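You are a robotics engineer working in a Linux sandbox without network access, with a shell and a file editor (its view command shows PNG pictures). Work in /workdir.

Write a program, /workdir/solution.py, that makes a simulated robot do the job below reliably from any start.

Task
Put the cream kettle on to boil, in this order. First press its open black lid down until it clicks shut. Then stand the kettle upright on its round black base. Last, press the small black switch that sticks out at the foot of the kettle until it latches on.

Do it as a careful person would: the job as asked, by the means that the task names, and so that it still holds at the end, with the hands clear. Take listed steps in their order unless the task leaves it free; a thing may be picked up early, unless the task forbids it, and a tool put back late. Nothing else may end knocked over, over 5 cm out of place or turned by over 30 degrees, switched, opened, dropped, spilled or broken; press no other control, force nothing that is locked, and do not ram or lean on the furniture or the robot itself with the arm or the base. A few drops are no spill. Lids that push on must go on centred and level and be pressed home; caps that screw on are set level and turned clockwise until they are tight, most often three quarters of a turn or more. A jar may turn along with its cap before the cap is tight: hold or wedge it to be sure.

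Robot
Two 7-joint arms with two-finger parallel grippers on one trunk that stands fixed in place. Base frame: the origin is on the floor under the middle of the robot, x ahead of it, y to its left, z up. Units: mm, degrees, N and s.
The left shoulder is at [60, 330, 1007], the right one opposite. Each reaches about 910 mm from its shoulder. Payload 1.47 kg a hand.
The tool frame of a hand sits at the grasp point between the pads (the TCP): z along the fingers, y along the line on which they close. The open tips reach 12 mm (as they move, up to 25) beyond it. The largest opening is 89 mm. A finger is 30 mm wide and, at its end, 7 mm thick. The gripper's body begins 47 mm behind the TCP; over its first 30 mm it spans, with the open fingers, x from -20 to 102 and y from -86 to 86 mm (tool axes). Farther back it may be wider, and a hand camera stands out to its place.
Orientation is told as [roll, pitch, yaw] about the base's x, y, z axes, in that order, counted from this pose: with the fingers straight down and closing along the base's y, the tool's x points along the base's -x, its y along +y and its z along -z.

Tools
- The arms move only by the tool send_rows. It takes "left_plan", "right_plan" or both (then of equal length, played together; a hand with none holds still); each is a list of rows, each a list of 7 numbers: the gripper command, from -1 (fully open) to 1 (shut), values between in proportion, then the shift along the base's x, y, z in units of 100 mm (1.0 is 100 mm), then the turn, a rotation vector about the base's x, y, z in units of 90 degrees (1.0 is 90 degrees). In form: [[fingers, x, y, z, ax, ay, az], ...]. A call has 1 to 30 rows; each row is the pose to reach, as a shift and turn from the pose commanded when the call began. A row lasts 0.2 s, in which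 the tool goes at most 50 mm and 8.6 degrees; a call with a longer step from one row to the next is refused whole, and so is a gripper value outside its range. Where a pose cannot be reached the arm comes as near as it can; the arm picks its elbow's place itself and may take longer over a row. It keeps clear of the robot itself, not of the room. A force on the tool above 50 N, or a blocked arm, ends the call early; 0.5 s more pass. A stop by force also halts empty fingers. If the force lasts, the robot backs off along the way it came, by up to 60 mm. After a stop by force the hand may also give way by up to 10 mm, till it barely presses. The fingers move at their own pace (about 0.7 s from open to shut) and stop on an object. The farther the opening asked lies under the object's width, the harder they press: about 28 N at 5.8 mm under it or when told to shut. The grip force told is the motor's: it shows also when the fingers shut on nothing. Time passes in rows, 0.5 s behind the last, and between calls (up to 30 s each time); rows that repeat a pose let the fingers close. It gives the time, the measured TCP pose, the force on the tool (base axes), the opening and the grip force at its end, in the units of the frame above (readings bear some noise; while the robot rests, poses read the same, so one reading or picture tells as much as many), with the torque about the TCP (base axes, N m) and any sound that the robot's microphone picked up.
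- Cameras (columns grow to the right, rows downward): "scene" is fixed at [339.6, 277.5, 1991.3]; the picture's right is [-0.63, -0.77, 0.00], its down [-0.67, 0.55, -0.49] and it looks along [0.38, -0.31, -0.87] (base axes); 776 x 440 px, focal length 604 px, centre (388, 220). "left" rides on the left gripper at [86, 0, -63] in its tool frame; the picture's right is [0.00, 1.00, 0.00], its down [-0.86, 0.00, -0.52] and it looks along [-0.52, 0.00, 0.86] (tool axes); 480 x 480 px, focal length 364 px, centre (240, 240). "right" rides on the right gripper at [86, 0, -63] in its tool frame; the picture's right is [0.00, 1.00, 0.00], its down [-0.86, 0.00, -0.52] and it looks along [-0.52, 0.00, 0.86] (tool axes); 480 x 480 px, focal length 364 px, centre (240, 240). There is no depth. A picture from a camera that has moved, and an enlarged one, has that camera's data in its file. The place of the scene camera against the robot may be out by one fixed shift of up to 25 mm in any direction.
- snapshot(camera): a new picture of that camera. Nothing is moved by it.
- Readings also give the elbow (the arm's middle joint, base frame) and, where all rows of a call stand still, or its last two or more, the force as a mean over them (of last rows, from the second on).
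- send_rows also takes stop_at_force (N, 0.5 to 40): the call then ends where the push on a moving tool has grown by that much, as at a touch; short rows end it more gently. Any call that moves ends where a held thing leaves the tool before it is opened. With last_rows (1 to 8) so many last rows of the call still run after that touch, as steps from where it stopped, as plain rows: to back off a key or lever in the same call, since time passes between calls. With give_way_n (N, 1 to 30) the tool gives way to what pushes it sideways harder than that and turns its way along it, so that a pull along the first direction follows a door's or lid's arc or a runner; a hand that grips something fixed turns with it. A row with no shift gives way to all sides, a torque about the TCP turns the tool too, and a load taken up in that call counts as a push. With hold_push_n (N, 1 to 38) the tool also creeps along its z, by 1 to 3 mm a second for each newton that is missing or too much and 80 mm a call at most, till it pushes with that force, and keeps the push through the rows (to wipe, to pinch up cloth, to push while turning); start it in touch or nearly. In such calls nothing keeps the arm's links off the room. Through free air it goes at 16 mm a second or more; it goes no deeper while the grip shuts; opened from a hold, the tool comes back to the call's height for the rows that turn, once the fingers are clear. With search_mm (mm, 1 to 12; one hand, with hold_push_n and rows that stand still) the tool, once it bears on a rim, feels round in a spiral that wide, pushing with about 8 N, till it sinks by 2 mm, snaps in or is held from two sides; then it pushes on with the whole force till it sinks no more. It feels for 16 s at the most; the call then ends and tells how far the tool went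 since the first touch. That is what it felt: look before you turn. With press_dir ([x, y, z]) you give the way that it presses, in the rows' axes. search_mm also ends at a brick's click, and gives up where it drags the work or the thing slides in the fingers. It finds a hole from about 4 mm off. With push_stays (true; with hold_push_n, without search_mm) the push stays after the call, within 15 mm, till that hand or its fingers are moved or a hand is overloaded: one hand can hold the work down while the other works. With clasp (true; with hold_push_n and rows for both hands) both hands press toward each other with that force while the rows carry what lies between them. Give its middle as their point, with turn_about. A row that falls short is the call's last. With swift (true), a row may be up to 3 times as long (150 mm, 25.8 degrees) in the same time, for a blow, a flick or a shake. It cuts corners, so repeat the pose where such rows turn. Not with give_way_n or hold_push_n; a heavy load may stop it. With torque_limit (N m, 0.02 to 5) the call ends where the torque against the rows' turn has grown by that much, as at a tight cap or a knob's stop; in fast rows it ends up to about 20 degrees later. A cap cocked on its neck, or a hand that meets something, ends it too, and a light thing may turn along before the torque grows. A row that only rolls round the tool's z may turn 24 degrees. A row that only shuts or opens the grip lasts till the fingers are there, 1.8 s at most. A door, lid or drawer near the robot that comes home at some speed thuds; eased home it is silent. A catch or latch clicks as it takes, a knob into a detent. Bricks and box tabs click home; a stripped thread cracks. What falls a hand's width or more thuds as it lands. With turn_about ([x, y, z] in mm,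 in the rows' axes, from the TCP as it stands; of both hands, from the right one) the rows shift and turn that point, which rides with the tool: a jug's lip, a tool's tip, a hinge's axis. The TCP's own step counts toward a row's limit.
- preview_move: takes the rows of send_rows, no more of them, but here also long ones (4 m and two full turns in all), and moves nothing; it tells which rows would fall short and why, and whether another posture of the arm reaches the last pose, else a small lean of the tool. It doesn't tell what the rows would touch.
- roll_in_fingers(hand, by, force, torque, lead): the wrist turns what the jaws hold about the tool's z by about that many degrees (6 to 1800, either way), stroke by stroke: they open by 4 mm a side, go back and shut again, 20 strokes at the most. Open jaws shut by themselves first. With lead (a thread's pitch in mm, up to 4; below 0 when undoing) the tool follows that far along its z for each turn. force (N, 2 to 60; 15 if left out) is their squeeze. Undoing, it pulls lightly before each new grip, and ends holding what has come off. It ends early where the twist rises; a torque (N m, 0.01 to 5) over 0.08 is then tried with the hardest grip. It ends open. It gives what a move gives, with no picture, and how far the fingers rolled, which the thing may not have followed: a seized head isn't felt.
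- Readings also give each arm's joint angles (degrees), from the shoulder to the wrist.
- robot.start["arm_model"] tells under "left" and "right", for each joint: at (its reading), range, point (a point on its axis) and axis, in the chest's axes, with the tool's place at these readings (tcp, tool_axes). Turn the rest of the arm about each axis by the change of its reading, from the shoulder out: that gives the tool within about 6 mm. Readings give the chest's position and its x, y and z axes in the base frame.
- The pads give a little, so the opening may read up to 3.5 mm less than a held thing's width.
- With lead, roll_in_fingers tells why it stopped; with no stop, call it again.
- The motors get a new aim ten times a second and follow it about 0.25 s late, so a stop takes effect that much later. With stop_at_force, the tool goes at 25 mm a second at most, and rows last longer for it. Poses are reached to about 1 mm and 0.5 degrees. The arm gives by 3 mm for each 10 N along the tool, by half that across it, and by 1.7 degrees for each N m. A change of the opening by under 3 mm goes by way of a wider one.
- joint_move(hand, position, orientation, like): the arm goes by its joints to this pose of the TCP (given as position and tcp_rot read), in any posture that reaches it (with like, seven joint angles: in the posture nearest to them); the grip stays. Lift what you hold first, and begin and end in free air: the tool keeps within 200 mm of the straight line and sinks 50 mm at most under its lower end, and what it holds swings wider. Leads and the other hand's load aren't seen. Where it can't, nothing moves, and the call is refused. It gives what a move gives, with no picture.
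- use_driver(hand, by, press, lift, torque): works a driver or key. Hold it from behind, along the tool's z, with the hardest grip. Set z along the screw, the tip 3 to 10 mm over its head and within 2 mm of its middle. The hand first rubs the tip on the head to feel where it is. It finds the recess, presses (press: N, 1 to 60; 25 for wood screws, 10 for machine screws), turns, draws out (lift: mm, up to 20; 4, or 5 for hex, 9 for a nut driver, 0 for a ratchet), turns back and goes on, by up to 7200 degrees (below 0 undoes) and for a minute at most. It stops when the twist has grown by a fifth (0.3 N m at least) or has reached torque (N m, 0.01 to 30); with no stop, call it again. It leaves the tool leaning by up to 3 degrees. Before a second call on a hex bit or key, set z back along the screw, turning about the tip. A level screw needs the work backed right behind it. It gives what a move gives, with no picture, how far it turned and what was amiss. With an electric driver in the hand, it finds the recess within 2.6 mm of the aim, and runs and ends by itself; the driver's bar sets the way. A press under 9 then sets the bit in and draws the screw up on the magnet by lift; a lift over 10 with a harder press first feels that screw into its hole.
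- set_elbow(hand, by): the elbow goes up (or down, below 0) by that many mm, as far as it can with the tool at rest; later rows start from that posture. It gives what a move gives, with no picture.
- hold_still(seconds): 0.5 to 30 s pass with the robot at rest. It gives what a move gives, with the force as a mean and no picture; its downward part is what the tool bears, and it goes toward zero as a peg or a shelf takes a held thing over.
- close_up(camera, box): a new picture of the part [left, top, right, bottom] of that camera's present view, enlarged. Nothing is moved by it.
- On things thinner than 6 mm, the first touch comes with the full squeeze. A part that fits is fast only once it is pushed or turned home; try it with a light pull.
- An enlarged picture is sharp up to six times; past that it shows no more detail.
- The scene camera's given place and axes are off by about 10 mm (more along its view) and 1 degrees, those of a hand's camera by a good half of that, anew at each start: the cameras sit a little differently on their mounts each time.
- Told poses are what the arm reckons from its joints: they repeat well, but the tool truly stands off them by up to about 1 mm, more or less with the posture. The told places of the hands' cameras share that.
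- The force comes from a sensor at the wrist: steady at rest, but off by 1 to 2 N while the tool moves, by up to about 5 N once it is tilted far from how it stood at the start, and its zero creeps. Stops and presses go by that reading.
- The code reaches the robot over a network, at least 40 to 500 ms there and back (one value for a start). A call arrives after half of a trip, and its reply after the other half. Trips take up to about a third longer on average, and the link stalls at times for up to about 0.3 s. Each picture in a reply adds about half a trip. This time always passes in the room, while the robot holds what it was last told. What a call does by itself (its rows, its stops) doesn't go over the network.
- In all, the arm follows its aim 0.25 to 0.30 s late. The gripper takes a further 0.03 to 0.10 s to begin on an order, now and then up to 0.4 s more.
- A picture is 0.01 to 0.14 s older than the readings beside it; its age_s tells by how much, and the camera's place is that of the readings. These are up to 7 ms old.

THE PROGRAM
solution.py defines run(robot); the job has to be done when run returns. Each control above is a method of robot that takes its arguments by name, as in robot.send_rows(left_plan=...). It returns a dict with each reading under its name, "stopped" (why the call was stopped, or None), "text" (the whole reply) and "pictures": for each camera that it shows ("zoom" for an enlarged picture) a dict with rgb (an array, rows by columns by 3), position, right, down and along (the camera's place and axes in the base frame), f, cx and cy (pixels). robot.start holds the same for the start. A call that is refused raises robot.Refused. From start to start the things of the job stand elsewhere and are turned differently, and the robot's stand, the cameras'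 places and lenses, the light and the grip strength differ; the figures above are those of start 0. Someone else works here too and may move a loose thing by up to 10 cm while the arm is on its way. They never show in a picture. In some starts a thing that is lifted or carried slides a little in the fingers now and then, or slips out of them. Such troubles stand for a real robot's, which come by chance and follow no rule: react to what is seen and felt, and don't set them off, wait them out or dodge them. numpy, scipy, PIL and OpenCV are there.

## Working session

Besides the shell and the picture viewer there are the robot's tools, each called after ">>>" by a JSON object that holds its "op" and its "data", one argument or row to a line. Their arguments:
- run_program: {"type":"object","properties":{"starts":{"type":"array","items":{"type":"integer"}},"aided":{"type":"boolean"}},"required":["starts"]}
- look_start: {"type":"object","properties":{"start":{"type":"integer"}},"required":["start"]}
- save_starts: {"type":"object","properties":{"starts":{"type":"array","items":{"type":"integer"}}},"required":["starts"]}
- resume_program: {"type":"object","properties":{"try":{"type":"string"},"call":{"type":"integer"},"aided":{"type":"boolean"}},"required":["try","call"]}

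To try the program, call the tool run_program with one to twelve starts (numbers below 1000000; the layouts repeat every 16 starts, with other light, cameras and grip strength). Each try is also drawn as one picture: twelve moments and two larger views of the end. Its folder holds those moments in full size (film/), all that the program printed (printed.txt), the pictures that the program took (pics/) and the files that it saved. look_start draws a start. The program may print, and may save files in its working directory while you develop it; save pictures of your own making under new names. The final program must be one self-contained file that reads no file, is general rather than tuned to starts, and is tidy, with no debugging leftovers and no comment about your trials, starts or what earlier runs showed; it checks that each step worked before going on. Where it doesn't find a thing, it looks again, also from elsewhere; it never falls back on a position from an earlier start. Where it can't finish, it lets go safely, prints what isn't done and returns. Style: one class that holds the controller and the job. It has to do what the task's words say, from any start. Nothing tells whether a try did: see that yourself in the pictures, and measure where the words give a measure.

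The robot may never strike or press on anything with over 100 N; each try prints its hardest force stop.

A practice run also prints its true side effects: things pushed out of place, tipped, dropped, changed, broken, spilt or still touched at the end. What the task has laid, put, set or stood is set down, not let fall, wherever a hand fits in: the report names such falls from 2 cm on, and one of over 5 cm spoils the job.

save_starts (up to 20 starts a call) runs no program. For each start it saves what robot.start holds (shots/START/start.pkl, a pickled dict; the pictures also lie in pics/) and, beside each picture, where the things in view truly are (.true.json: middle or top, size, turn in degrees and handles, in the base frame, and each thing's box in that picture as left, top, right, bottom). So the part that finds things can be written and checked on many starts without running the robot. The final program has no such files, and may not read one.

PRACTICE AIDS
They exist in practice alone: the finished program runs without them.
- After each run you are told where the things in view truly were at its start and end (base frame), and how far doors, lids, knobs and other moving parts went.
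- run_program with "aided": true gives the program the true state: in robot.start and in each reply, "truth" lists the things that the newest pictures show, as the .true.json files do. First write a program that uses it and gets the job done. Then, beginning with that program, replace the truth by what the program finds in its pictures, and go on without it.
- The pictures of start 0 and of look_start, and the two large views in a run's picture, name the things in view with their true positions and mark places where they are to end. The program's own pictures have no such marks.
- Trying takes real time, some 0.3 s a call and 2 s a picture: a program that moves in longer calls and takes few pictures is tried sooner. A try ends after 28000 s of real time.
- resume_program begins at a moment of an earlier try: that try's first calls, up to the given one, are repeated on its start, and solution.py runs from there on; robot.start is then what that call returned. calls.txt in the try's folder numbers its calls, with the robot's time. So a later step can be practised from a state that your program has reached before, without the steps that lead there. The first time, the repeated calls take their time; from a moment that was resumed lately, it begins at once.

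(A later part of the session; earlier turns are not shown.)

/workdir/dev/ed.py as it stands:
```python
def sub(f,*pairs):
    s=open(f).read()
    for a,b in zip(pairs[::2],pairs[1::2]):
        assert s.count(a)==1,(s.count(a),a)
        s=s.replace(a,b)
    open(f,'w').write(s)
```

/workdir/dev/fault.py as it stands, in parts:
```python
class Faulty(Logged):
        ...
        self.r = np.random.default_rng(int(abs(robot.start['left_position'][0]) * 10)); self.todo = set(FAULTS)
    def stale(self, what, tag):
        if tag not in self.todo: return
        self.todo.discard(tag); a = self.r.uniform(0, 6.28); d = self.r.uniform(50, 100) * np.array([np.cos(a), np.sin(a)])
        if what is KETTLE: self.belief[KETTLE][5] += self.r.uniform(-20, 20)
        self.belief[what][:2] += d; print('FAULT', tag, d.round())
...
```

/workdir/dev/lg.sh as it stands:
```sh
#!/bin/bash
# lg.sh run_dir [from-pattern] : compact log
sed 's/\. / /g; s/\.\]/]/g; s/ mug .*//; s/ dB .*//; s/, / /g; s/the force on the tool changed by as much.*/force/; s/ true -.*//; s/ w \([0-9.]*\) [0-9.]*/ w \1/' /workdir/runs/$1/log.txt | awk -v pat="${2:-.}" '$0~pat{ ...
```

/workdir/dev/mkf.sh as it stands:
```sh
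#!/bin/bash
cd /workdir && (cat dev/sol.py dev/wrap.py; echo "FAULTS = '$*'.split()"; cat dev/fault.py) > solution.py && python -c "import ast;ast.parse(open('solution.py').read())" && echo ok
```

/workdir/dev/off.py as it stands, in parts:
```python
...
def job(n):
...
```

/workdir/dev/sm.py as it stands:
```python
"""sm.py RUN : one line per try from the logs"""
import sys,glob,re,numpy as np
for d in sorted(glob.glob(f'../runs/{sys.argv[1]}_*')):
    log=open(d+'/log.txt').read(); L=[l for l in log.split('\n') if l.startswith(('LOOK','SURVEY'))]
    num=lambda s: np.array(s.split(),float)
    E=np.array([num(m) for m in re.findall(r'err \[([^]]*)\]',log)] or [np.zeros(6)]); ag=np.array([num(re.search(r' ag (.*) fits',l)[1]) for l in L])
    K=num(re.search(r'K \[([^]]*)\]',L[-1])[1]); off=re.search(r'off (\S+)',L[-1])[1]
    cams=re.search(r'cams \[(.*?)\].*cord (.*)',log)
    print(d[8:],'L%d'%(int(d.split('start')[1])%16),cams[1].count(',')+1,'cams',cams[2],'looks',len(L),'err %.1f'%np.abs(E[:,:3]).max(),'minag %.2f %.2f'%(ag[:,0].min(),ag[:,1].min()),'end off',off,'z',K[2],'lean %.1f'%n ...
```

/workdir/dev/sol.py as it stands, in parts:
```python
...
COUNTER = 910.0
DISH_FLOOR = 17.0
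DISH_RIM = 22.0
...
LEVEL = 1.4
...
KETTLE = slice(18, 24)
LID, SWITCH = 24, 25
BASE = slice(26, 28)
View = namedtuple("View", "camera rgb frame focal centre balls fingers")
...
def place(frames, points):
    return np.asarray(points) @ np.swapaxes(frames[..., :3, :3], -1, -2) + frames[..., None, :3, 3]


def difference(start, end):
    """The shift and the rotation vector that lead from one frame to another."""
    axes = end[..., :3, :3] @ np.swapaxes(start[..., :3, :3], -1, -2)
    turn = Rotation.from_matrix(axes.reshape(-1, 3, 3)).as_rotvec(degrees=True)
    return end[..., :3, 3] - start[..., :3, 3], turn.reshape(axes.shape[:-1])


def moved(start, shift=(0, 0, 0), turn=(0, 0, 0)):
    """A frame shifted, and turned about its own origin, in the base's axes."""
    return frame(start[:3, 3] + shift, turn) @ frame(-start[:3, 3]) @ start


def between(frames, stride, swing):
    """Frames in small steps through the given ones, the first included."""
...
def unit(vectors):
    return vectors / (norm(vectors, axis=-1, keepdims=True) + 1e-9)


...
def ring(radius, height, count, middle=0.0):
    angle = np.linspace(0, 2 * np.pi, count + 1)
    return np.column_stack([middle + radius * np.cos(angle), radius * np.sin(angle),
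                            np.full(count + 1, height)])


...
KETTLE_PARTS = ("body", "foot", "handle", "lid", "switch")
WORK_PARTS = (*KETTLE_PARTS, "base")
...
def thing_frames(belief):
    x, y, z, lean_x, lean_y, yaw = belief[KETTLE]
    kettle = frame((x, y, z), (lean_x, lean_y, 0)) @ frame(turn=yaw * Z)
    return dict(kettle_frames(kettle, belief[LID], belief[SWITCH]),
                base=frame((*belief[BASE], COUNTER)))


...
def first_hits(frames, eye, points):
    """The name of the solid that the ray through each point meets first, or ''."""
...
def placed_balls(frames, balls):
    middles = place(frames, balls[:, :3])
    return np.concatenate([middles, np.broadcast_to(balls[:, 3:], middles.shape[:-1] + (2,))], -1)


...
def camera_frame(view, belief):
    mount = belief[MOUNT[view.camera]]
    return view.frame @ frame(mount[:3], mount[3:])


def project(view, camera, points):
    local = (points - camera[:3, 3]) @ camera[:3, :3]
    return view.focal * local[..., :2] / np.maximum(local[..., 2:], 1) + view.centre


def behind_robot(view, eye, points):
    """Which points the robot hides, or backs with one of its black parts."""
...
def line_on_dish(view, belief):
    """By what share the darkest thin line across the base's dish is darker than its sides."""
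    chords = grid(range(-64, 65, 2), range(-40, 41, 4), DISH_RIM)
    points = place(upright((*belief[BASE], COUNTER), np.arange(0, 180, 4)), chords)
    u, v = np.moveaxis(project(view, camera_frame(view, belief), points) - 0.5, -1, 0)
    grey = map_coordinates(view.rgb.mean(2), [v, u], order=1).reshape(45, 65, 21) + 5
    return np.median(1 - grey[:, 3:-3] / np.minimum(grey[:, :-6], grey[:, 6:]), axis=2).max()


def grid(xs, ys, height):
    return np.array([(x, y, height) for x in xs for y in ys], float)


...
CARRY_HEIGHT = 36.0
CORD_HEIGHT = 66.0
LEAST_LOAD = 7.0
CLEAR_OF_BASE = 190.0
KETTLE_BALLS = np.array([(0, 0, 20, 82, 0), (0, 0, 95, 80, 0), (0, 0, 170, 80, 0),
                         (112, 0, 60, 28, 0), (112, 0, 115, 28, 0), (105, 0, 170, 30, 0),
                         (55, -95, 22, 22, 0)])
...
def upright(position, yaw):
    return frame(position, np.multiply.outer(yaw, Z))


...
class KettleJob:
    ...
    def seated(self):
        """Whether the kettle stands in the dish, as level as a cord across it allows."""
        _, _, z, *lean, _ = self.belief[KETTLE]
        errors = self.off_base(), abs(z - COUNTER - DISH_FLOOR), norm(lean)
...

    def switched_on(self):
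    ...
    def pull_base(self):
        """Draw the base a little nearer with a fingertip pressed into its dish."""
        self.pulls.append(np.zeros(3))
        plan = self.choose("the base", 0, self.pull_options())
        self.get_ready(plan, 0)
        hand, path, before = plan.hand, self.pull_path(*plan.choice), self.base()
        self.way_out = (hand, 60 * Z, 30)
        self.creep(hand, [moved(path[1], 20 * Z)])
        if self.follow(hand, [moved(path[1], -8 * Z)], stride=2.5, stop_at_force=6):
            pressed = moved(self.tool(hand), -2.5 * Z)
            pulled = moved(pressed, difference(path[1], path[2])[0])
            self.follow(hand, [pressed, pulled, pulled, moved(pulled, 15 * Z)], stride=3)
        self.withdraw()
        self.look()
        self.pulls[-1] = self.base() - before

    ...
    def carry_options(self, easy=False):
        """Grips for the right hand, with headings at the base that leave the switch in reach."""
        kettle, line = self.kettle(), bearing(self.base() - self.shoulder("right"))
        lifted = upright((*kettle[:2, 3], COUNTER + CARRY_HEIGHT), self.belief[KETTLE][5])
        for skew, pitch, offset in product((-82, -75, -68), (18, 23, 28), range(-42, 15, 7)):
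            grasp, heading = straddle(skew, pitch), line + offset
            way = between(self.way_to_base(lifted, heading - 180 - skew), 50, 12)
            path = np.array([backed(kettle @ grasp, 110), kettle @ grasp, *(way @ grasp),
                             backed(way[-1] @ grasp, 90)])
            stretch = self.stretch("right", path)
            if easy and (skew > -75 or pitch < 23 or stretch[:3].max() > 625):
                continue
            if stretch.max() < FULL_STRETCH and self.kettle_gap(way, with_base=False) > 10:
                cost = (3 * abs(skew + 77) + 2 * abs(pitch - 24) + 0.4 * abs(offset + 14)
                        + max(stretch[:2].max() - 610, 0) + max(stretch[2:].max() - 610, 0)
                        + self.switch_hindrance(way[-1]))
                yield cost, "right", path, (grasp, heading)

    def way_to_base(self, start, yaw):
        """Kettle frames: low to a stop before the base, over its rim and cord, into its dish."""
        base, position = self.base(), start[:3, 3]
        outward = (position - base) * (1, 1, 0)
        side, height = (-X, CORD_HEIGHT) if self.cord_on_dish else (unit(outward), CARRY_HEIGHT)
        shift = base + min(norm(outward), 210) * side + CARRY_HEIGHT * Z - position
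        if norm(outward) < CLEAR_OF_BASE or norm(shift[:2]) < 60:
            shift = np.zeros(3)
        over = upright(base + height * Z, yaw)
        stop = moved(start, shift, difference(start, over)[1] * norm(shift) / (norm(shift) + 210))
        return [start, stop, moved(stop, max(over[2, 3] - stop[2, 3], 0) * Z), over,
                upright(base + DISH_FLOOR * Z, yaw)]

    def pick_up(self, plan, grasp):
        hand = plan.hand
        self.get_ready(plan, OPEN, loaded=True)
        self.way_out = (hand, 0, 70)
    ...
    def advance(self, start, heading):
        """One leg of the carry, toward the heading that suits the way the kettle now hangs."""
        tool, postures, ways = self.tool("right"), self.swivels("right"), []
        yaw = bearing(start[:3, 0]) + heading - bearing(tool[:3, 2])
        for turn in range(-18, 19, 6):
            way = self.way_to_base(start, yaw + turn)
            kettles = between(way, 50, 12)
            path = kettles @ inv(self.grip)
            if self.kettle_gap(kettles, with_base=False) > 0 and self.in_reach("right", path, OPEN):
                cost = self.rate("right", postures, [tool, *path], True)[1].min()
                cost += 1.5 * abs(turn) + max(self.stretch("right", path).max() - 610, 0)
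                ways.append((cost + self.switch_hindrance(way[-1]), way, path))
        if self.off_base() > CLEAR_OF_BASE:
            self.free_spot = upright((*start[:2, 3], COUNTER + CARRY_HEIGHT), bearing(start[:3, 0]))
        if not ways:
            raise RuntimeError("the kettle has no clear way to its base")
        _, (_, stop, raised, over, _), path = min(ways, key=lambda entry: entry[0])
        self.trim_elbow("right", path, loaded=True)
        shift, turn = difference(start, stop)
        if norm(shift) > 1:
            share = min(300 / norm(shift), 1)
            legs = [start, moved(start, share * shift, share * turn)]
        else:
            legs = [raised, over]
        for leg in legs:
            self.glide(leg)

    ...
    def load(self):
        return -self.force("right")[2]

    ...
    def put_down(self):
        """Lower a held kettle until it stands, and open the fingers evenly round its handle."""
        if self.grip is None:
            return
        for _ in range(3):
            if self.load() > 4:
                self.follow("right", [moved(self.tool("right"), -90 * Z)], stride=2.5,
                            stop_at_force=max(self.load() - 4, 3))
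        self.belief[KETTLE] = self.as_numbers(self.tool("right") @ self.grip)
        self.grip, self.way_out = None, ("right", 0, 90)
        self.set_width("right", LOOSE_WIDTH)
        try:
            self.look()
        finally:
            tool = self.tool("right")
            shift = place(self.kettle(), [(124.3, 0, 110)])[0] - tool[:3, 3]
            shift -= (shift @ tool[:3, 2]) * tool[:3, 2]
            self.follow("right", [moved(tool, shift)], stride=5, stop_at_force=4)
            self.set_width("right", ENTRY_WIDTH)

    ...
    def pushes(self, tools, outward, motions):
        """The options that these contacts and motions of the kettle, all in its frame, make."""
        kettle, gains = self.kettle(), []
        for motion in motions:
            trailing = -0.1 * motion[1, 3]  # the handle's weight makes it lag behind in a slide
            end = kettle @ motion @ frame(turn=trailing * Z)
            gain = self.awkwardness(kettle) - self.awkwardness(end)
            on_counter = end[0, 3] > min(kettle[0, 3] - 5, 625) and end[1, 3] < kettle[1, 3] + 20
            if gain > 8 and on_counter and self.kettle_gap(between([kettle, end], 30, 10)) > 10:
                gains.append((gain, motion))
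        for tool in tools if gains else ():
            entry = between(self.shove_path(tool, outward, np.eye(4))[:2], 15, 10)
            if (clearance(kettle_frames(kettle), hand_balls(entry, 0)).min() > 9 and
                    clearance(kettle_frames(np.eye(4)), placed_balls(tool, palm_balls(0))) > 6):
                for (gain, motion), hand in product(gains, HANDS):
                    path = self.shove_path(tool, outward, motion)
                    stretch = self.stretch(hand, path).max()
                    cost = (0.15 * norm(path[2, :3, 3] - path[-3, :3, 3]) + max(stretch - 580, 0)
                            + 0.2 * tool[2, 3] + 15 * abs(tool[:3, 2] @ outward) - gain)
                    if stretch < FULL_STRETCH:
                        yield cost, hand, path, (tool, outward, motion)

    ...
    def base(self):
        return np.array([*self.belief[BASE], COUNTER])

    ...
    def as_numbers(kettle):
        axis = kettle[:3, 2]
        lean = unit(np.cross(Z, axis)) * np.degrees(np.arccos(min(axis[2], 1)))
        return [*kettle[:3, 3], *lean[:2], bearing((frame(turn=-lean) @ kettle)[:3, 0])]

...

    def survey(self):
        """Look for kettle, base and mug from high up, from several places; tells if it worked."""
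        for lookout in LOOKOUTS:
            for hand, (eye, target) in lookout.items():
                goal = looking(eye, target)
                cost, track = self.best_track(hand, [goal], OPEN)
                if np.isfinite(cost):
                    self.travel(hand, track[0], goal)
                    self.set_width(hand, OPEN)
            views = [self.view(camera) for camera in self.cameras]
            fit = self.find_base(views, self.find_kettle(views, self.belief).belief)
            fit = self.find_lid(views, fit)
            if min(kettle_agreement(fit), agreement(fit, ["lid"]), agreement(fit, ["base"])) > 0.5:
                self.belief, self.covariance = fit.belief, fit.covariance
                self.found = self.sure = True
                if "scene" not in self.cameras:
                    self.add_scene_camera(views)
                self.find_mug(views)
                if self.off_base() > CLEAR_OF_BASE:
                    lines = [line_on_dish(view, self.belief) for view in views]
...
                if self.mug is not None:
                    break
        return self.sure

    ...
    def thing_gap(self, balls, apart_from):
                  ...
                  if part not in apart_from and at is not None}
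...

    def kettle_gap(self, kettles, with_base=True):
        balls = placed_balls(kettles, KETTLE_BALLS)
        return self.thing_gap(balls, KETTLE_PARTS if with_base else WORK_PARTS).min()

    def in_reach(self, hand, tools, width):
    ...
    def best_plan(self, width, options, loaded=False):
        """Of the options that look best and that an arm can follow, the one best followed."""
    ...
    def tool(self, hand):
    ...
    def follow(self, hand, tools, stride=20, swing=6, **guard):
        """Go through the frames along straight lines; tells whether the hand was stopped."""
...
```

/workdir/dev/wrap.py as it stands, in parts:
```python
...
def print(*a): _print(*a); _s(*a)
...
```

>>> {"op": "run_program", "data": {
  "starts": [27005,28007,29003,30015,31008,32001]
}}

```text
start 27005: the program ran to its end; ended at 251 s after 138 calls; force stops 0; side effects: none; picture: runs/042_start27005/film.png
truly, at the start (base frame, mm): kettle lid middle [618.0, 100.0, 1166.0], turned to 81.8 degrees (shut 0.0, open 82.0); kettle middle [622.0, 121.0, 1008.0], turned -102.0 degrees; kettle base top [978.0, -49.0, 927.0], turned 89.0 degrees; kettle switch middle [522.0, 118.0, 932.0], turned to 0.0 degrees (shut 0.0, open 14.0)
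truly, at the end (base frame, mm): kettle lid middle [956.0, -30.0, 1129.0], turned to -0.0 degrees (shut 0.0, open 82.0); kettle middle [939.0, -48.0, 1027.0], turned -120.0 degrees; kettle switch middle [843.0, -15.0, 945.0], turned to 14.0 degrees (shut 0.0, open 14.0); kettle base cord middle [963.0, 29.0, 946.0]; kettle base middle [954.0, -14.0, 921.0], turned 76.0 degrees; mug middle [600.0, -220.0, 957.0], turned 70.0 degrees; top sink unit drawer middle [725.0, -29.0, 778.0], slid to 0.0 (shut 0.0, open 475.0); kettle plug middle [1088.0, 110.0, 1060.0], turned -90.0 degrees
truly, parts that move: kettle lid turns from 0 (shut) to 82 (open) degrees: 81.8 at the start, -0 to 81.8 on the way, -0 at the end; kettle switch turns from 0 (shut) to 14 (open) degrees: 0 at the start, 0 to 14 on the way, 14 at the end; top sink unit drawer slides from 0 (shut) to 475 (open) mm: 0 at the start, 0 to 0 on the way, 0 at the end; second sink unit drawer slides from 0 (shut) to 475 (open) mm: 0 at the start, 0 to 0 on the way, 0 at the end
Done: the lid is shut, the kettle is on its base and switched on.
Mind: it leans by 3 degrees; the cord seems to be under it.

start 28007: the program ran to its end; ended at 285 s after 140 calls; force stops 0; side effects: none; picture: runs/042_start28007/film.png
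truly, at the start (base frame, mm): kettle lid middle [747.0, 88.0, 1166.0], turned to 81.8 degrees (shut 0.0, open 82.0); kettle middle [765.0, 101.0, 1008.0], turned -144.0 degrees; kettle base top [978.0, -132.0, 927.0], turned 84.0 degrees; kettle switch middle [688.0, 165.0, 932.0], turned to 0.0 degrees (shut 0.0, open 14.0)
truly, at the end (base frame, mm): kettle lid middle [970.0, -139.0, 1128.0], turned to -0.0 degrees (shut 0.0, open 82.0); kettle middle [947.0, -155.0, 1027.0], turned -134.0 degrees; kettle switch middle [859.0, -102.0, 947.0], turned to 14.0 degrees (shut 0.0, open 14.0); kettle base cord middle [974.0, -56.0, 951.0]; kettle base middle [967.0, -127.0, 921.0], turned 81.0 degrees; mug middle [600.0, -270.0, 957.0], turned 70.0 degrees; kettle plug middle [1088.0, 60.0, 1060.0], turned -90.0 degrees
truly, parts that move: kettle lid turns from 0 (shut) to 82 (open) degrees: 81.8 at the start, -0 to 81.8 on the way, -0 at the end; kettle switch turns from 0 (shut) to 14 (open) degrees: 0 at the start, 0 to 14 on the way, 14 at the end; tap spout turns from 0 (shut) to 60 (open) degrees: 0 at the start, 0 to 0 on the way, 0 at the end
Done: the lid is shut, the kettle is on its base and switched on.
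Mind: it leans by 3 degrees; the cord seems to be under it.

start 29003: the program ran to its end; ended at 248 s after 130 calls; force stops 0; side effects: none; picture: runs/042_start29003/film.png
truly, at the start (base frame, mm): kettle lid middle [717.0, 100.0, 1166.0], turned to 81.8 degrees (shut 0.0, open 82.0); kettle middle [737.0, 109.0, 1008.0], turned -158.0 degrees; kettle base top [967.0, -100.0, 927.0], turned 163.0 degrees; kettle switch middle [678.0, 189.0, 932.0], turned to 0.0 degrees (shut 0.0, open 14.0)
truly, at the end (base frame, mm): kettle lid middle [947.0, -108.0, 1125.0], turned to -0.0 degrees (shut 0.0, open 82.0); kettle middle [929.0, -129.0, 1024.0], turned -128.0 degrees; kettle switch middle [839.0, -89.0, 938.0], turned to 14.0 degrees (shut 0.0, open 14.0); mug middle [600.0, -220.0, 957.0], turned 70.0 degrees; kettle base middle [947.0, -100.0, 921.0], turned 167.0 degrees; kettle base cord middle [1051.0, -42.0, 949.0]; kettle plug middle [1088.0, 110.0, 1060.0], turned -90.0 degrees
truly, parts that move: kettle lid turns from 0 (shut) to 82 (open) degrees: 81.8 at the start, -0 to 81.8 on the way, -0 at the end; kettle switch turns from 0 (shut) to 14 (open) degrees: 0 at the start, 0 to 14 on the way, 14 at the end
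Done: the lid is shut, the kettle is on its base and switched on.

start 30015: the program ran to its end; ended at 259 s after 136 calls; force stops 0; side effects: none; picture: runs/042_start30015/film.png
truly, at the start (base frame, mm): kettle lid middle [585.0, 176.0, 1166.0], turned to 81.8 degrees (shut 0.0, open 82.0); kettle middle [607.0, 179.0, 1008.0], turned -174.0 degrees; kettle base top [967.0, -102.0, 927.0], turned -5.0 degrees; kettle switch middle [572.0, 273.0, 932.0], turned to 0.0 degrees (shut 0.0, open 14.0); mug middle [600.0, -220.0, 957.0], turned 70.0 degrees
truly, at the end (base frame, mm): kettle lid middle [951.0, -110.0, 1125.0], turned to -0.0 degrees (shut 0.0, open 82.0); kettle middle [932.0, -131.0, 1024.0], turned -131.0 degrees; kettle switch middle [844.0, -86.0, 939.0], turned to 14.0 degrees (shut 0.0, open 14.0); kettle base middle [953.0, -106.0, 921.0], turned -5.0 degrees; mug middle [600.0, -220.0, 957.0], turned 70.0 degrees; kettle base cord middle [973.0, 76.0, 939.0]; kettle plug middle [1088.0, 110.0, 1060.0], turned -90.0 degrees
truly, parts that move: kettle lid turns from 0 (shut) to 82 (open) degrees: 81.8 at the start, -0 to 81.8 on the way, -0 at the end; kettle switch turns from 0 (shut) to 14 (open) degrees: 0 at the start, 0 to 14 on the way, 14 at the end; top sink unit drawer slides from 0 (shut) to 475 (open) mm: 0 at the start, 0 to 0 on the way, 0 at the end; second sink unit drawer slides from 0 (shut) to 475 (open) mm: 0 at the start, 0 to 0 on the way, 0 at the end
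Done: the lid is shut, the kettle is on its base and switched on.

start 31008: the program ran to its end; ended at 201 s after 95 calls; force stops 0; side effects: none; picture: runs/042_start31008/film.png
truly, at the start (base frame, mm): kettle lid middle [735.0, 122.0, 1166.0], turned to 81.8 degrees (shut 0.0, open 82.0); kettle middle [722.0, 139.0, 1008.0], turned -54.0 degrees; kettle base top [895.0, -200.0, 927.0], turned -124.0 degrees; kettle switch middle [658.0, 63.0, 932.0], turned to 0.0 degrees (shut 0.0, open 14.0)
truly, at the end (base frame, mm): kettle lid middle [897.0, -202.0, 1125.0], turned to -0.0 degrees (shut 0.0, open 82.0); kettle middle [898.0, -230.0, 1024.0], turned -87.0 degrees; kettle base top [895.0, -200.0, 927.0], turned -124.0 degrees; kettle switch middle [803.0, -258.0, 939.0], turned to 14.0 degrees (shut 0.0, open 14.0); mug middle [600.0, -270.0, 957.0], turned 70.0 degrees; kettle base middle [895.0, -200.0, 921.0], turned -124.0 degrees; kettle plug middle [1088.0, 60.0, 1060.0], turned -90.0 degrees
truly, parts that move: kettle lid turns from 0 (shut) to 82 (open) degrees: 81.8 at the start, -0 to 81.8 on the way, -0 at the end; kettle switch turns from 0 (shut) to 14 (open) degrees: 0 at the start, 0 to 14 on the way, 14 at the end
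Done: the lid is shut, the kettle is on its base and switched on.

start 32001: the program ran to its end; ended at 236 s after 109 calls; force stops 0; side effects: none; picture: runs/042_start32001/film.png
truly, at the start (base frame, mm): kettle lid middle [641.0, 192.0, 1166.0], turned to 81.8 degrees (shut 0.0, open 82.0); kettle middle [655.0, 209.0, 1008.0], turned -130.0 degrees; kettle base top [906.0, -296.0, 927.0], turned -90.0 degrees; kettle switch middle [565.0, 252.0, 932.0], turned to 0.0 degrees (shut 0.0, open 14.0)
truly, at the end (base frame, mm): kettle lid middle [909.0, -300.0, 1125.0], turned to -0.0 degrees (shut 0.0, open 82.0); kettle middle [899.0, -326.0, 1024.0], turned -110.0 degrees; kettle switch middle [801.0, -314.0, 939.0], turned to 14.0 degrees (shut 0.0, open 14.0); mug middle [600.0, -270.0, 957.0], turned 70.0 degrees; kettle base middle [906.0, -296.0, 921.0], turned -90.0 degrees; kettle plug middle [1088.0, 60.0, 1060.0], turned -90.0 degrees
truly, parts that move: kettle lid turns from 0 (shut) to 82 (open) degrees: 81.8 at the start, -0 to 81.8 on the way, -0 at the end; kettle switch turns from 0 (shut) to 14 (open) degrees: 0 at the start, 0 to 14 on the way, 14 at the end; tap spout turns from 0 (shut) to 60 (open) degrees: 0 at the start, 0 to 0 on the way, 0 at the end; top sink unit drawer slides from 0 (shut) to 475 (open) mm: 0 at the start, 0 to 0 on the way, 0 at the end; second sink unit drawer slides from 0 (shut) to 475 (open) mm: 0 at the start, 0 to 0 on the way, 0 at the end
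Done: the lid is shut, the kettle is on its base and switched on.
```

```bash
cd /workdir/dev; cp sol.py old/sol_v6.py; python sm.py 042; ./lg.sh 042_start27005 "PLAN pull" 110 | grep -v "^LOOK" | head -18; for r in 042_start27005 042_start28007 042_start31008 042_start32001; do ./lg.sh $r " put_down" 120 | head -9 | cut -c1-110; echo; done; grep -h " glide " ../runs/042*/log.txt | sed 's/.*gap //' | awk '{print $1}' | sort -n | head -8 | xargs
```

```text
042_start27005 L13 3 cams True [15, 14, 11] looks 23 err 0.0 minag 0.86 0.67 end off 1.7 z 930.2 lean 3.4 shoves 0 glides 7 held [61] 
042_start28007 L7 3 cams True [17, 5, 2] looks 22 err 0.0 minag 0.83 0.72 end off 2.0 z 929.7 lean 2.7 shoves 1 glides 7 held [58, 59] 
042_start29003 L11 3 cams False [2, 2, 1] looks 19 err 0.0 minag 0.84 0.70 end off 5.0 z 925.5 lean 0.2 shoves 1 glides 3 held [58] 
042_start30015 L15 3 cams False [2, 1, 1] looks 20 err 0.0 minag 0.90 0.78 end off 2.4 z 926.2 lean 0.6 shoves 1 glides 5 held [59] 
042_start31008 L0 3 cams False [2, 2, 0] looks 15 err 0.0 minag 0.76 0.45 end off 1.5 z 926.4 lean 0.2 shoves 0 glides 5 held [58] 
042_start32001 L1 3 cams False [2, 1, 3] looks 16 err 0.0 minag 0.88 0.79 end off 3.8 z 925.8 lean 0.2 shoves 0 glides 7 held [56, 57, 58] 
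PLAN pull_base right [189 -6 28] [36 65 -36 47 -10 20 49] [43 63 -42 63 -12 9 56] gap 23 agil 49 tq 50.4
28 pull_base r t 74.6 [890 -58 970] F [0.1 -0.1 0.4] w 0.0
29 pull_base r t 77.7 [890 -59 950] F [0.6 0.1 0.9] w 0.0 ['stopped in row 12 (right hand): force
30 pull_base r t 81.5 [868 -66 963] F [0.1 -0.1 0.1] w 0.0
31 withdraw r t 85.4 [842 -63 1037] F [0.2 0.0 0.1] w 0.0
PLAN pull_base right [190 0 32] [32 58 -23 53 -17 18 42] [37 59 -28 61 -19 12 50] gap 31 agil 60 tq 50.1
39 pull_base r t 97.7 [876 -48 971] F [0.4 0.0 0.6] w 0.0
40 pull_base r t 100.9 [876 -47 951] F [0.1 0.1 0.8] w 0.0 ['stopped in row 12 (right hand): force
41 pull_base r t 104.7 [859 -32 964] F [0.2 -0.2 0.2] w 0.0
42 withdraw r t 108.7 [833 -32 1039] F [0.0 -0.2 0.0] w 0.0
PLAN pull_base right [204 -4 32] [36 56 -29 58 -17 19 48] [39 59 -33 62 -18 13 54] gap 32 agil 65 tq 48.9
50 pull_base r t 122.2 [868 -58 971] F [0.2 -0.2 0.4] w 0.0
51 pull_base r t 124.9 [867 -58 957] F [0.4 0.0 2.1] w 0.0 ['stopped in row 10 (right hand): force
52 pull_base r t 127.7 [861 -54 969] F [0.3 -0.3 0.3] w 0.0
53 withdraw r t 131.5 [835 -52 1044] F [0.2 -0.1 0.1] w 0.0
PLAN bring_to_base right [-75 23 -16] [133 55 -94 133 32 3 71] [47 71 -66 57 24 19 82] gap 46 agil 58 tq 47.7
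63 set_width r t 150.1 [514 25 1057] F [0.1 -0.1 0.4] w 88.7
64 trim_elbow r t 151.5 [514 25 1057] F [0.0 -0.4 0.2] w 88.7 gap 175 agil 92 tq 11.8 -18.421835725200253
107 put_down r t 201.1 [905 -131 1048] F [0.2 -1.2 -7.6] w 59.7 gap 53 agil 51 tq 49.2 ['stopped in row 9 (rig
108 put_down r t 202.4 [906 -132 1047] F [-0.1 -2.0 -7.4] w 58.8 gap 53 agil 50 tq 49.3 ['stopped in row 3 (ri
109 put_down r t 203.6 [906 -132 1047] F [0.0 -1.9 -7.3] w 58.8 gap 53 agil 49 tq 49.4 ['stopped in row 3 (rig
110 set_width r t 205.5 [907 -133 1045] F [0.1 0.4 -5.6] w 66.5
LOOK 18 K [954.2 -15.3 930.5 3.4 1.4 -120.2] [-0.4 1.1] off 1.3 ag 0.86 0.88 0.81 0.60 0.87 fits 1
114 put_down r t 209.3 [902 -129 1030] F [0.1 -0.1 0.5] w 67.7
115 set_width r t 210.7 [902 -130 1030] F [0.0 -0.1 0.4] w 80.4
116 withdraw r t 214.9 [820 -105 1061] F [0.5 -0.4 0.6] w 80.8
LOOK 19 K [954.6 -15.4 930.8 3.5 0.8 -120.5] [-0.3 0.3] off 1.2 ag 0.91 0.96 0.83 0.53 0.94 fits 1

111 put_down r t 233.8 [897 -229 1050] F [0.4 -1.6 -7.1] w 58.4 gap 73 agil 59 tq 46.8 ['stopped in row 8 (rig
112 put_down r t 235.2 [897 -229 1050] F [0.8 -1.8 -7.3] w 58.4 gap 73 agil 59 tq 46.9 ['stopped in row 3 (rig
113 put_down r t 236.6 [896 -228 1050] F [0.9 -1.6 -6.3] w 58.0 gap 72 agil 60 tq 46.8 ['stopped in row 3 (rig
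114 set_width r t 238.6 [896 -227 1050] F [0.4 1.2 -4.2] w 67.2
LOOK 17 K [963.6 -128.7 930.2 2 3 -134.2] [-0.2 1.5] off 3.2 ag 0.90 0.81 0.79 0.88 0.92 fits 1
118 put_down r t 243.1 [892 -226 1035] F [0.5 -0.2 0.5] w 68.0
119 set_width r t 244.8 [892 -226 1035] F [0.6 -0.2 0.4] w 80.0
120 withdraw r t 249.2 [819 -183 1067] F [0.5 -0.2 0.4] w 80.0
LOOK 18 K [965.5 -128.5 929.9 2.2 1.8 -134] [-0.3 1.5] off 1.2 ag 0.93 0.92 0.78 0.91 0.90 fits 1

65 put_down r t 146.0 [912 -322 1045] F [-0.1 -1.0 -7.3] w 58.1 gap 35 agil 71 tq 46.1 ['stopped in row 10 (ri
66 put_down r t 147.4 [912 -321 1045] F [0.0 -1.3 -7.6] w 58.1 gap 35 agil 71 tq 46.1 ['stopped in row 3 (righ
67 put_down r t 148.9 [912 -321 1045] F [-0.5 -1.2 -8.3] w 58.1 gap 35 agil 70 tq 46.1 ['stopped in row 3 (rig
68 set_width r t 151.0 [913 -321 1044] F [-0.3 -0.5 -4.7] w 66.6
LOOK 10 K [895.2 -200.9 925.9 0.3 0.4 -87.5] [-0.6 2.5] off 0.9 ag 0.88 0.48 0.86 0.93 0.88 fits 1
72 put_down r t 156.2 [908 -325 1030] F [-0.1 0.4 0.3] w 67.7
73 set_width r t 157.8 [908 -325 1030] F [-0.2 0.1 0.3] w 79.6
74 withdraw r t 162.2 [828 -345 1064] F [0.2 0.0 0.1] w 79.6
LOOK 11 K [895.8 -199.9 926.6 0.3 0.1 -87.7] [-0.8 1.7] off 1.6 ag 0.93 0.86 0.92 0.94 0.90 fits 1

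75 put_down r t 166.3 [878 -415 1046] F [0.2 -0.8 -7.0] w 57.2 gap 91 agil 59 tq 41.2 ['stopped in row 11 (rig
76 put_down r t 167.8 [879 -415 1046] F [0.3 -0.3 -8.2] w 57.2 gap 91 agil 59 tq 41.3 ['stopped in row 3 (righ
77 put_down r t 169.3 [879 -415 1046] F [0.9 0.1 -8.9] w 56.8 gap 90 agil 59 tq 41.2 ['stopped in row 3 (right
78 set_width r t 171.6 [880 -415 1045] F [0.8 -0.7 -5.9] w 66.8
LOOK 11 K [908.5 -297.1 925.6 0.1 0.1 -110.2] [-0.7 1.8] off 3.2 ag 0.93 0.79 0.85 0.93 0.90 fits 1
82 put_down r t 177.2 [875 -415 1030] F [0.7 -0.6 0.5] w 68.0
83 set_width r t 178.9 [875 -415 1030] F [0.8 -0.4 0.5] w 80.0
84 withdraw r t 183.7 [791 -398 1058] F [1.1 -0.3 0.3] w 80.0
LOOK 12 K [908.9 -296.2 925.9 0.2 -0.1 -110.6] [-0.8 0.8] off 3.8 ag 0.96 0.95 0.83 0.93 0.93 fits 1

44 53 58 60 61 66 67 74
```

```bash
cd /workdir/dev; cat > e.py <<'E'
from ed import sub
sub('sol.py','''        for _ in range(3):
            if self.load() > 4:
                self.follow("right", [moved(self.tool("right"), -90 * Z)], stride=2.5,
                            stop_at_force=max(self.load() - 4, 3))
        self.belief[KETTLE] = self.as_numbers(self.tool("right") @ self.grip)
        self.grip, self.way_out = None, ("right", 0, 90)
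''','''        if self.load() > LEAST_LOAD:
            self.follow("right", [moved(self.tool("right"), -90 * Z)], stride=2.5,
                        stop_at_force=self.load() - 4)
        self.belief[KETTLE] = self.as_numbers(self.tool("right") @ self.grip)
        for _ in range(10):
            if self.load() > 3:
                self.follow("right", [moved(self.tool("right"), -4 * Z)])
        self.grip, self.way_out = None, ("right", 0, 90)
''',
'''    """By what share the darkest thin line across the base's dish is darker than its sides."""
    chords = grid(range(-64, 65, 2), range(-40, 41, 4), DISH_RIM)
    points = place(upright((*belief[BASE], COUNTER), np.arange(0, 180, 4)), chords)
    u, v = np.moveaxis(project(view, camera_frame(view, belief), points) - 0.5, -1, 0)
''','''    """By what share the darkest thin line across the base's dish is darker than its sides."""
    camera, frames = camera_frame(view, belief), thing_frames(belief)
    eye, rim = camera[:3, 3], place(frames["base"], ring(72, DISH_RIM, 16))
    if any(first_hits(frames, eye, rim) != "base") or any(behind_robot(view, eye, rim)):
        return 0
    chords = grid(range(-64, 65, 2), range(-40, 41, 4), DISH_RIM)
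    points = place(upright(frames["base"][:3, 3], np.arange(0, 180, 4)), chords)
    u, v = np.moveaxis(project(view, camera, points) - 0.5, -1, 0)
''',
'''        base, position = self.base(), start[:3, 3]
        outward = (position - base) * (1, 1, 0)
        side, height = (-X, CORD_HEIGHT) if self.cord_on_dish else (unit(outward), CARRY_HEIGHT)
        shift = base + min(norm(outward), 210) * side + CARRY_HEIGHT * Z - position
        if norm(outward) < CLEAR_OF_BASE or norm(shift[:2]) < 60:
            shift = np.zeros(3)
        over = upright(base + height * Z, yaw)
        stop = moved(start, shift, difference(start, over)[1] * norm(shift) / (norm(shift) + 210))
        return [start, stop, moved(stop, max(over[2, 3] - stop[2, 3], 0) * Z), over,
                upright(base + DISH_FLOOR * Z, yaw)]
''','''        base, position = self.base(), start[:3, 3]
        outward = (position - base) * (1, 1, 0)
        side, height = unit(outward), CARRY_HEIGHT
        if self.cord_on_dish:  # it rises toward the wall, so the front is where it is lowest
            front_free = self.kettle_gap(upright(base - 210 * X, yaw), WORK_PARTS) > 15
            side, height = -X if front_free else side, CORD_HEIGHT
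        shift = base + min(norm(outward), 210) * side + CARRY_HEIGHT * Z - position
        if norm(outward) < CLEAR_OF_BASE or norm(shift[:2]) < 60:
            shift = np.zeros(3)
        over = upright(base + height * Z, yaw)
        stop = moved(start, shift, difference(start, over)[1] * norm(shift) / (norm(shift) + 210))
        return [start, stop, moved(stop, max(over[2, 3] - stop[2, 3], 0) * Z), over,
                upright(base + DISH_FLOOR * Z, yaw)]
''',
'''    def kettle_gap(self, kettles, with_base=True):
        balls = placed_balls(kettles, KETTLE_BALLS)
        return self.thing_gap(balls, KETTLE_PARTS if with_base else WORK_PARTS).min()
''','''    def kettle_gap(self, kettles, apart_from):
        return self.thing_gap(placed_balls(kettles, KETTLE_BALLS), apart_from).min()
''',
'self.kettle_gap(way, with_base=False)','self.kettle_gap(way, WORK_PARTS)',
'self.kettle_gap(kettles, with_base=False)','self.kettle_gap(kettles, WORK_PARTS)',
'''            if gain > 8 and on_counter and self.kettle_gap(between([kettle, end], 30, 10)) > 10:
''','''            gap = self.kettle_gap(between([kettle, end], 30, 10), KETTLE_PARTS)
            if gain > 8 and on_counter and gap > 10:
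''')
E
python e.py; cat > t.py <<'E'
from off import *
for d in sorted(glob.glob('../runs/03[6-9]_*')+glob.glob('../runs/042_*')):
    n=int(d.split('start')[1])%16
    v,b,a,l=pickle.load(open(d+'/look_00.pkl','rb'))
    s=[round(100*line_on_dish(View(*x),a)) for x in v]
    print('CORD' if n in (7,13) else 'none',max(s),n,s)
E
python t.py | sort -k1,1 -k2,2nr | awk '$1=="CORD" || ++c<9'; cat > t2.py <<'E'
from off import *
for n in map(int,sys.argv[1:]):
    j=job(n); j.belief[LID]=0; j.belief[KETTLE][5]=-105; r=[]
    if n in (7,11,13,15): j.belief[BASE]+=(-20,0) if n!=13 else (-28,30)
    for c in (False,True):
        j.cord_on_dish=c; r.append(j.best_plan(80,j.carry_options(True),True) is not None)
    print(n,r,j.kettle_gap(upright(j.base()-210*X,-120),WORK_PARTS).round(),end='; ')
E
python t2.py $(seq 0 15)
```

```text
CORD 23 7 [0, 4, 23]
CORD 22 7 [0, 14, 22]
CORD 16 13 [16, 10, 10]
CORD 15 13 [15, 14, 11]
CORD 15 7 [0, 9, 15]
CORD 14 13 [14, 5, 11]
CORD 5 7 [0, 5, 2]
none 73 8 [73, 2, 5]
none 54 8 [54, 2, 2]
none 23 12 [23, 1, 1]
none 9 3 [9, 1, 1]
none 8 3 [8, 1, 1]
none 6 3 [6, 1, 1]
none 5 3 [5, 2, 1]
none 4 10 [4, 2, 2]
0 [True, True] -40.0; 1 [True, True] -44.0; 2 [True, True] 38.0; 3 [True, True] -95.0; 4 [True, True] 16.0; 5 [False, False] 38.0; 6 [True, True] 34.0; 7 [True, True] 29.0; 8 [True, True] -69.0; 9 [True, True] -44.0; 10 [True, True] -23.0; 11 [True, True] 21.0; 12 [True, True] 38.0; 13 [True, True] 43.0; 14 [True, True] -15.0; 15 [True, True] 21.0; 
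```

```bash
cd /workdir/dev; for r in 036 037 038 039 042; do python sm.py $r | grep -E " L(7|13) " | sed 's/ 3 cams.*end/ /' | cut -c1-70; done; cat > e.py <<'E'
from ed import sub
sub('sol.py','''    camera, frames = camera_frame(view, belief), thing_frames(belief)
    eye, rim = camera[:3, 3], place(frames["base"], ring(72, DISH_RIM, 16))
    if any(first_hits(frames, eye, rim) != "base") or any(behind_robot(view, eye, rim)):
        return 0
    chords = grid(range(-64, 65, 2), range(-40, 41, 4), DISH_RIM)
    points = place(upright(frames["base"][:3, 3], np.arange(0, 180, 4)), chords)
    u, v = np.moveaxis(project(view, camera, points) - 0.5, -1, 0)
''','''    chords = grid(range(-64, 65, 2), range(-40, 41, 4), DISH_RIM)
    points = place(upright((*belief[BASE], COUNTER), np.arange(0, 180, 4)), chords)
    u, v = np.moveaxis(project(view, camera_frame(view, belief), points) - 0.5, -1, 0)
''',
'''        """Whether the kettle stands in the dish, as level as a cord across it allows."""
''','''        """Whether the kettle stands inside the rim: level, or well centred if the cord tilts it."""
''',
'''        return all(np.less(errors, (11, 8, 5) if self.cord_on_dish else (8, 3, LEVEL)))
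''','''        return all(np.less(errors, (8, 3, LEVEL))) or all(np.less(errors, (6, 8, 5)))
''',
'''                    self.cord_on_dish = sorted(lines)[-2] > 0.04
''','''                    self.cord_on_dish |= sorted(lines)[-2] > 0.04
''',
'''        self.pulls.append(np.zeros(3))
        plan''','''        self.pulls.append(np.zeros(3))
        self.cord_on_dish = True  # a pull may draw the cord taut and lift it
        plan''')
s=open('sol.py').read().replace('cord_on_dish','wary_of_cord'); open('sol.py','w').write(s)
for f in ('wrap.py','off.py'):
    s=open(f).read().replace('cord_on_dish','wary_of_cord'); open(f,'w').write(s)
sub('fault.py',"    def stale(","    def survey(self):\n        r = super().survey(); self.wary_of_cord |= 'wary' in FAULTS; return r\n    def stale(")
E
python e.py; ./mkf.sh wary slip rim
```

```text
036_start8071 L7  off 5.2 z 929.4 lean 2.5 shoves 1 glides 5 held [58]
038_start211117 L13  off 4.2 z 929.5 lean 3.0 shoves 0 glides 6 held [
038_start433335 L7  off 6.1 z 929.3 lean 2.4 shoves 1 glides 5 held [5
039_start22007 L7  off 2.4 z 929.5 lean 2.5 shoves 1 glides 7 held [58
039_start23005 L13  off 1.2 z 929.7 lean 3.0 shoves 0 glides 8 held [5
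042_start27005 L13  off 1.7 z 930.2 lean 3.4 shoves 0 glides 7 held [6
042_start28007 L7  off 2.0 z 929.7 lean 2.7 shoves 1 glides 7 held [58
ok
```

>>> {"op": "run_program", "data": {
  "starts": [1008,9080,19004,12107,7062],
  "aided": true
}}

```text
start 1008: the program ran to its end; ended at 413 s after 237 calls; force stops 0; side effects: none; picture: runs/043_start1008/film.png
truly, at the start (base frame, mm): kettle lid middle [735.0, 122.0, 1166.0], turned to 81.8 degrees (shut 0.0, open 82.0); kettle middle [722.0, 139.0, 1008.0], turned -54.0 degrees; kettle base top [895.0, -200.0, 927.0], turned -124.0 degrees; kettle switch middle [658.0, 63.0, 932.0], turned to 0.0 degrees (shut 0.0, open 14.0)
truly, at the end (base frame, mm): kettle lid middle [910.0, -235.0, 1125.0], turned to -0.0 degrees (shut 0.0, open 82.0); kettle middle [900.0, -261.0, 1024.0], turned -108.0 degrees; kettle switch middle [802.0, -253.0, 939.0], turned to 14.0 degrees (shut 0.0, open 14.0); mug middle [600.0, -270.0, 957.0], turned 70.0 degrees; kettle base middle [908.0, -233.0, 921.0], turned -112.0 degrees; kettle base cord middle [1053.0, -50.0, 936.0]
truly, parts that move: kettle lid turns from 0 (shut) to 82 (open) degrees: 81.8 at the start, -0 to 81.8 on the way, -0 at the end; kettle switch turns from 0 (shut) to 14 (open) degrees: 0 at the start, 0 to 14 on the way, 14 at the end
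FAULT lose
Setback: the kettle hangs askew
at 97.0156531779882
FAULT lose
Setback: the kettle hangs askew
Setback while recovering: the right hand is caught
Setback: the right hand is caught
Setback while recovering: the right hand is caught
Setback: the kettle is no longer where it was
Done: the lid is shut, the kettle is on its base and switched on.

start 9080: the program ran to its end; ended at 351 s after 193 calls; force stops 0; side effects: none; picture: runs/043_start9080/film.png
truly, at the start (base frame, mm): kettle lid middle [661.0, 74.0, 1166.0], turned to 81.8 degrees (shut 0.0, open 82.0); kettle middle [649.0, 92.0, 1008.0], turned -59.0 degrees; kettle base top [908.0, -225.0, 927.0], turned -55.0 degrees; kettle switch middle [579.0, 22.0, 932.0], turned to 0.0 degrees (shut 0.0, open 14.0)
truly, at the end (base frame, mm): kettle lid middle [912.0, -235.0, 1125.0], turned to -0.0 degrees (shut 0.0, open 82.0); kettle middle [900.0, -260.0, 1024.0], turned -114.0 degrees; kettle switch middle [803.0, -242.0, 939.0], turned to 14.0 degrees (shut 0.0, open 14.0); mug middle [650.0, -270.0, 957.0], turned 70.0 degrees; kettle base middle [911.0, -231.0, 921.0], turned -55.0 degrees; top sink unit drawer middle [775.0, -79.0, 778.0], slid to 0.0 (shut 0.0, open 475.0); kettle base cord middle [1033.0, -8.0, 938.0]
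truly, parts that move: kettle lid turns from 0 (shut) to 82 (open) degrees: 81.8 at the start, -0 to 81.8 on the way, -0 at the end; kettle switch turns from 0 (shut) to 14 (open) degrees: 0 at the start, 0 to 14 on the way, 14 at the end; top sink unit drawer slides from 0 (shut) to 475 (open) mm: 0 at the start, 0 to 0 on the way, 0 at the end; second sink unit drawer slides from 0 (shut) to 475 (open) mm: 0 at the start, 0 to 0 on the way, 0 at the end
FAULT lose
Setback: the kettle has no clear way to its base
at 25.574438099848564
FAULT lose
Setback: the kettle hangs askew
Done: the lid is shut, the kettle is on its base and switched on.

start 19004: the program ran to its end; ended at 766 s after 325 calls; force stops 1, the hardest at 61 N; side effects: mug broken; spilled 486 ml or g; kettle was dropped, not set down; something was spilt; picture: runs/043_start19004/film.png
truly, at the start (base frame, mm): kettle lid middle [656.0, 15.0, 1166.0], turned to 81.8 degrees (shut 0.0, open 82.0); kettle middle [648.0, 35.0, 1008.0], turned -68.0 degrees; kettle base top [967.0, -202.0, 927.0], turned -165.0 degrees; kettle switch middle [567.0, -23.0, 932.0], turned to 0.0 degrees (shut 0.0, open 14.0)
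truly, at the end (base frame, mm): kettle lid middle [269.0, 235.0, 199.0], turned to -0.0 degrees (shut 0.0, open 82.0); kettle middle [255.0, 211.0, 98.0], turned -119.0 degrees; kettle base top [972.0, -200.0, 927.0], turned -162.0 degrees; kettle switch middle [158.0, 236.0, 22.0], turned to 0.0 degrees (shut 0.0, open 14.0)
truly, parts that move: kettle lid turns from 0 (shut) to 82 (open) degrees: 81.8 at the start, -0 to 81.8 on the way, -0 at the end; kettle switch turns from 0 (shut) to 14 (open) degrees: 0 at the start, 0 to 0 on the way, 0 at the end; top sink unit drawer slides from 0 (shut) to 475 (open) mm: 0 at the start, 0 to 0 on the way, 0 at the end; second sink unit drawer slides from 0 (shut) to 475 (open) mm: 0 at the start, 0 to 0 on the way, 0 at the end
FAULT lose
Setback: the kettle hangs askew
at 33.35199984730548
FAULT lose
Setback: the kettle hangs askew
Setback: the hand does not bear the kettle
Setback while recovering: the right hand is caught
Setback: no hand can get at the handle
Setback while recovering: the right hand is caught
Setback: no hand can get at the handle
Setback while recovering: the right hand is caught
Setback: the right hand is caught
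Setback while recovering: the right hand is caught
Setback: the right hand is caught
Setback while recovering: the right hand is caught
Setback: the right arm was stopped on its way
Setback while recovering: the kettle is lost from sight
Setback: the kettle or its base is not to be found
Setback while recovering: the kettle is lost from sight
Setback: the kettle or its base is not to be found
Setback while recovering: the kettle is lost from sight
Setback: the kettle or its base is not to be found
Setback while recovering: the kettle is lost from sight
Setback: the kettle or its base is not to be found
Setback while recovering: the kettle is lost from sight
Not done: finding the kettle and its base, standing the kettle on its base, switching it on

start 12107: the program ran to its end; ended at 334 s after 134 calls; force stops 0; side effects: none; picture: runs/043_start12107/film.png
truly, at the start (base frame, mm): kettle lid middle [717.0, 100.0, 1166.0], turned to 81.8 degrees (shut 0.0, open 82.0); kettle middle [737.0, 109.0, 1008.0], turned -158.0 degrees; kettle base top [967.0, -100.0, 927.0], turned 163.0 degrees; kettle switch middle [678.0, 189.0, 932.0], turned to 0.0 degrees (shut 0.0, open 14.0)
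truly, at the end (base frame, mm): kettle lid middle [795.0, -84.0, 1121.0], turned to -0.0 degrees (shut 0.0, open 82.0); kettle middle [809.0, -68.0, 1019.0], turned 122.0 degrees; kettle base top [950.0, -98.0, 927.0], turned 167.0 degrees; kettle switch middle [896.0, 1.0, 960.0], turned to -0.0 degrees (shut 0.0, open 14.0); mug middle [600.0, -220.0, 957.0], turned 70.0 degrees; kettle base middle [950.0, -98.0, 922.0], turned 167.0 degrees; kettle base cord middle [1053.0, -41.0, 948.0]; kettle plug middle [1088.0, 110.0, 1060.0], turned -90.0 degrees
truly, parts that move: kettle lid turns from 0 (shut) to 82 (open) degrees: 81.8 at the start, -0 to 81.8 on the way, -0 at the end; kettle switch turns from 0 (shut) to 14 (open) degrees: 0 at the start, 0 to 0 on the way, -0 at the end
at 48.27830681541411
FAULT lose
Setback: the kettle hangs askew
Setback: no hand can get at the handle
Setback: no hand can get at the handle
Setback: no hand can get at the handle
Setback: no hand can get at the handle
Not done: standing the kettle on its base, switching it on

start 7062: the program ran to its end; ended at 132 s after 52 calls; force stops 0; side effects: none; picture: runs/043_start7062/film.png
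truly, at the start (base frame, mm): kettle lid middle [687.0, 214.0, 1166.0], turned to 81.8 degrees (shut 0.0, open 82.0); kettle middle [708.0, 222.0, 1008.0], turned -160.0 degrees; kettle base top [886.0, -50.0, 927.0], turned 12.0 degrees; kettle switch middle [652.0, 304.0, 932.0], turned to 0.0 degrees (shut 0.0, open 14.0)
truly, at the end (base frame, mm): kettle lid middle [766.0, 204.0, 1109.0], turned to -0.0 degrees (shut 0.0, open 82.0); kettle middle [757.0, 177.0, 1008.0], turned -108.0 degrees; kettle base top [886.0, -50.0, 927.0], turned 12.0 degrees; kettle switch middle [658.0, 184.0, 932.0], turned to 0.0 degrees (shut 0.0, open 14.0); kettle base middle [886.0, -50.0, 921.0], turned 12.0 degrees; kettle base cord middle [931.0, 54.0, 958.0]; mug middle [600.0, -270.0, 957.0], turned 70.0 degrees; kettle plug middle [1088.0, 60.0, 1060.0], turned -90.0 degrees
truly, parts that move: kettle lid turns from 0 (shut) to 82 (open) degrees: 81.8 at the start, -0 to 81.8 on the way, -0 at the end; kettle switch turns from 0 (shut) to 14 (open) degrees: 0 at the start, 0 to 0 on the way, 0 at the end
Setback: the left arm has no clear way
Setback: the left arm has no clear way
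Setback: the left arm has no clear way
Setback: the left arm has no clear way
Not done: standing the kettle on its base, switching it on
```

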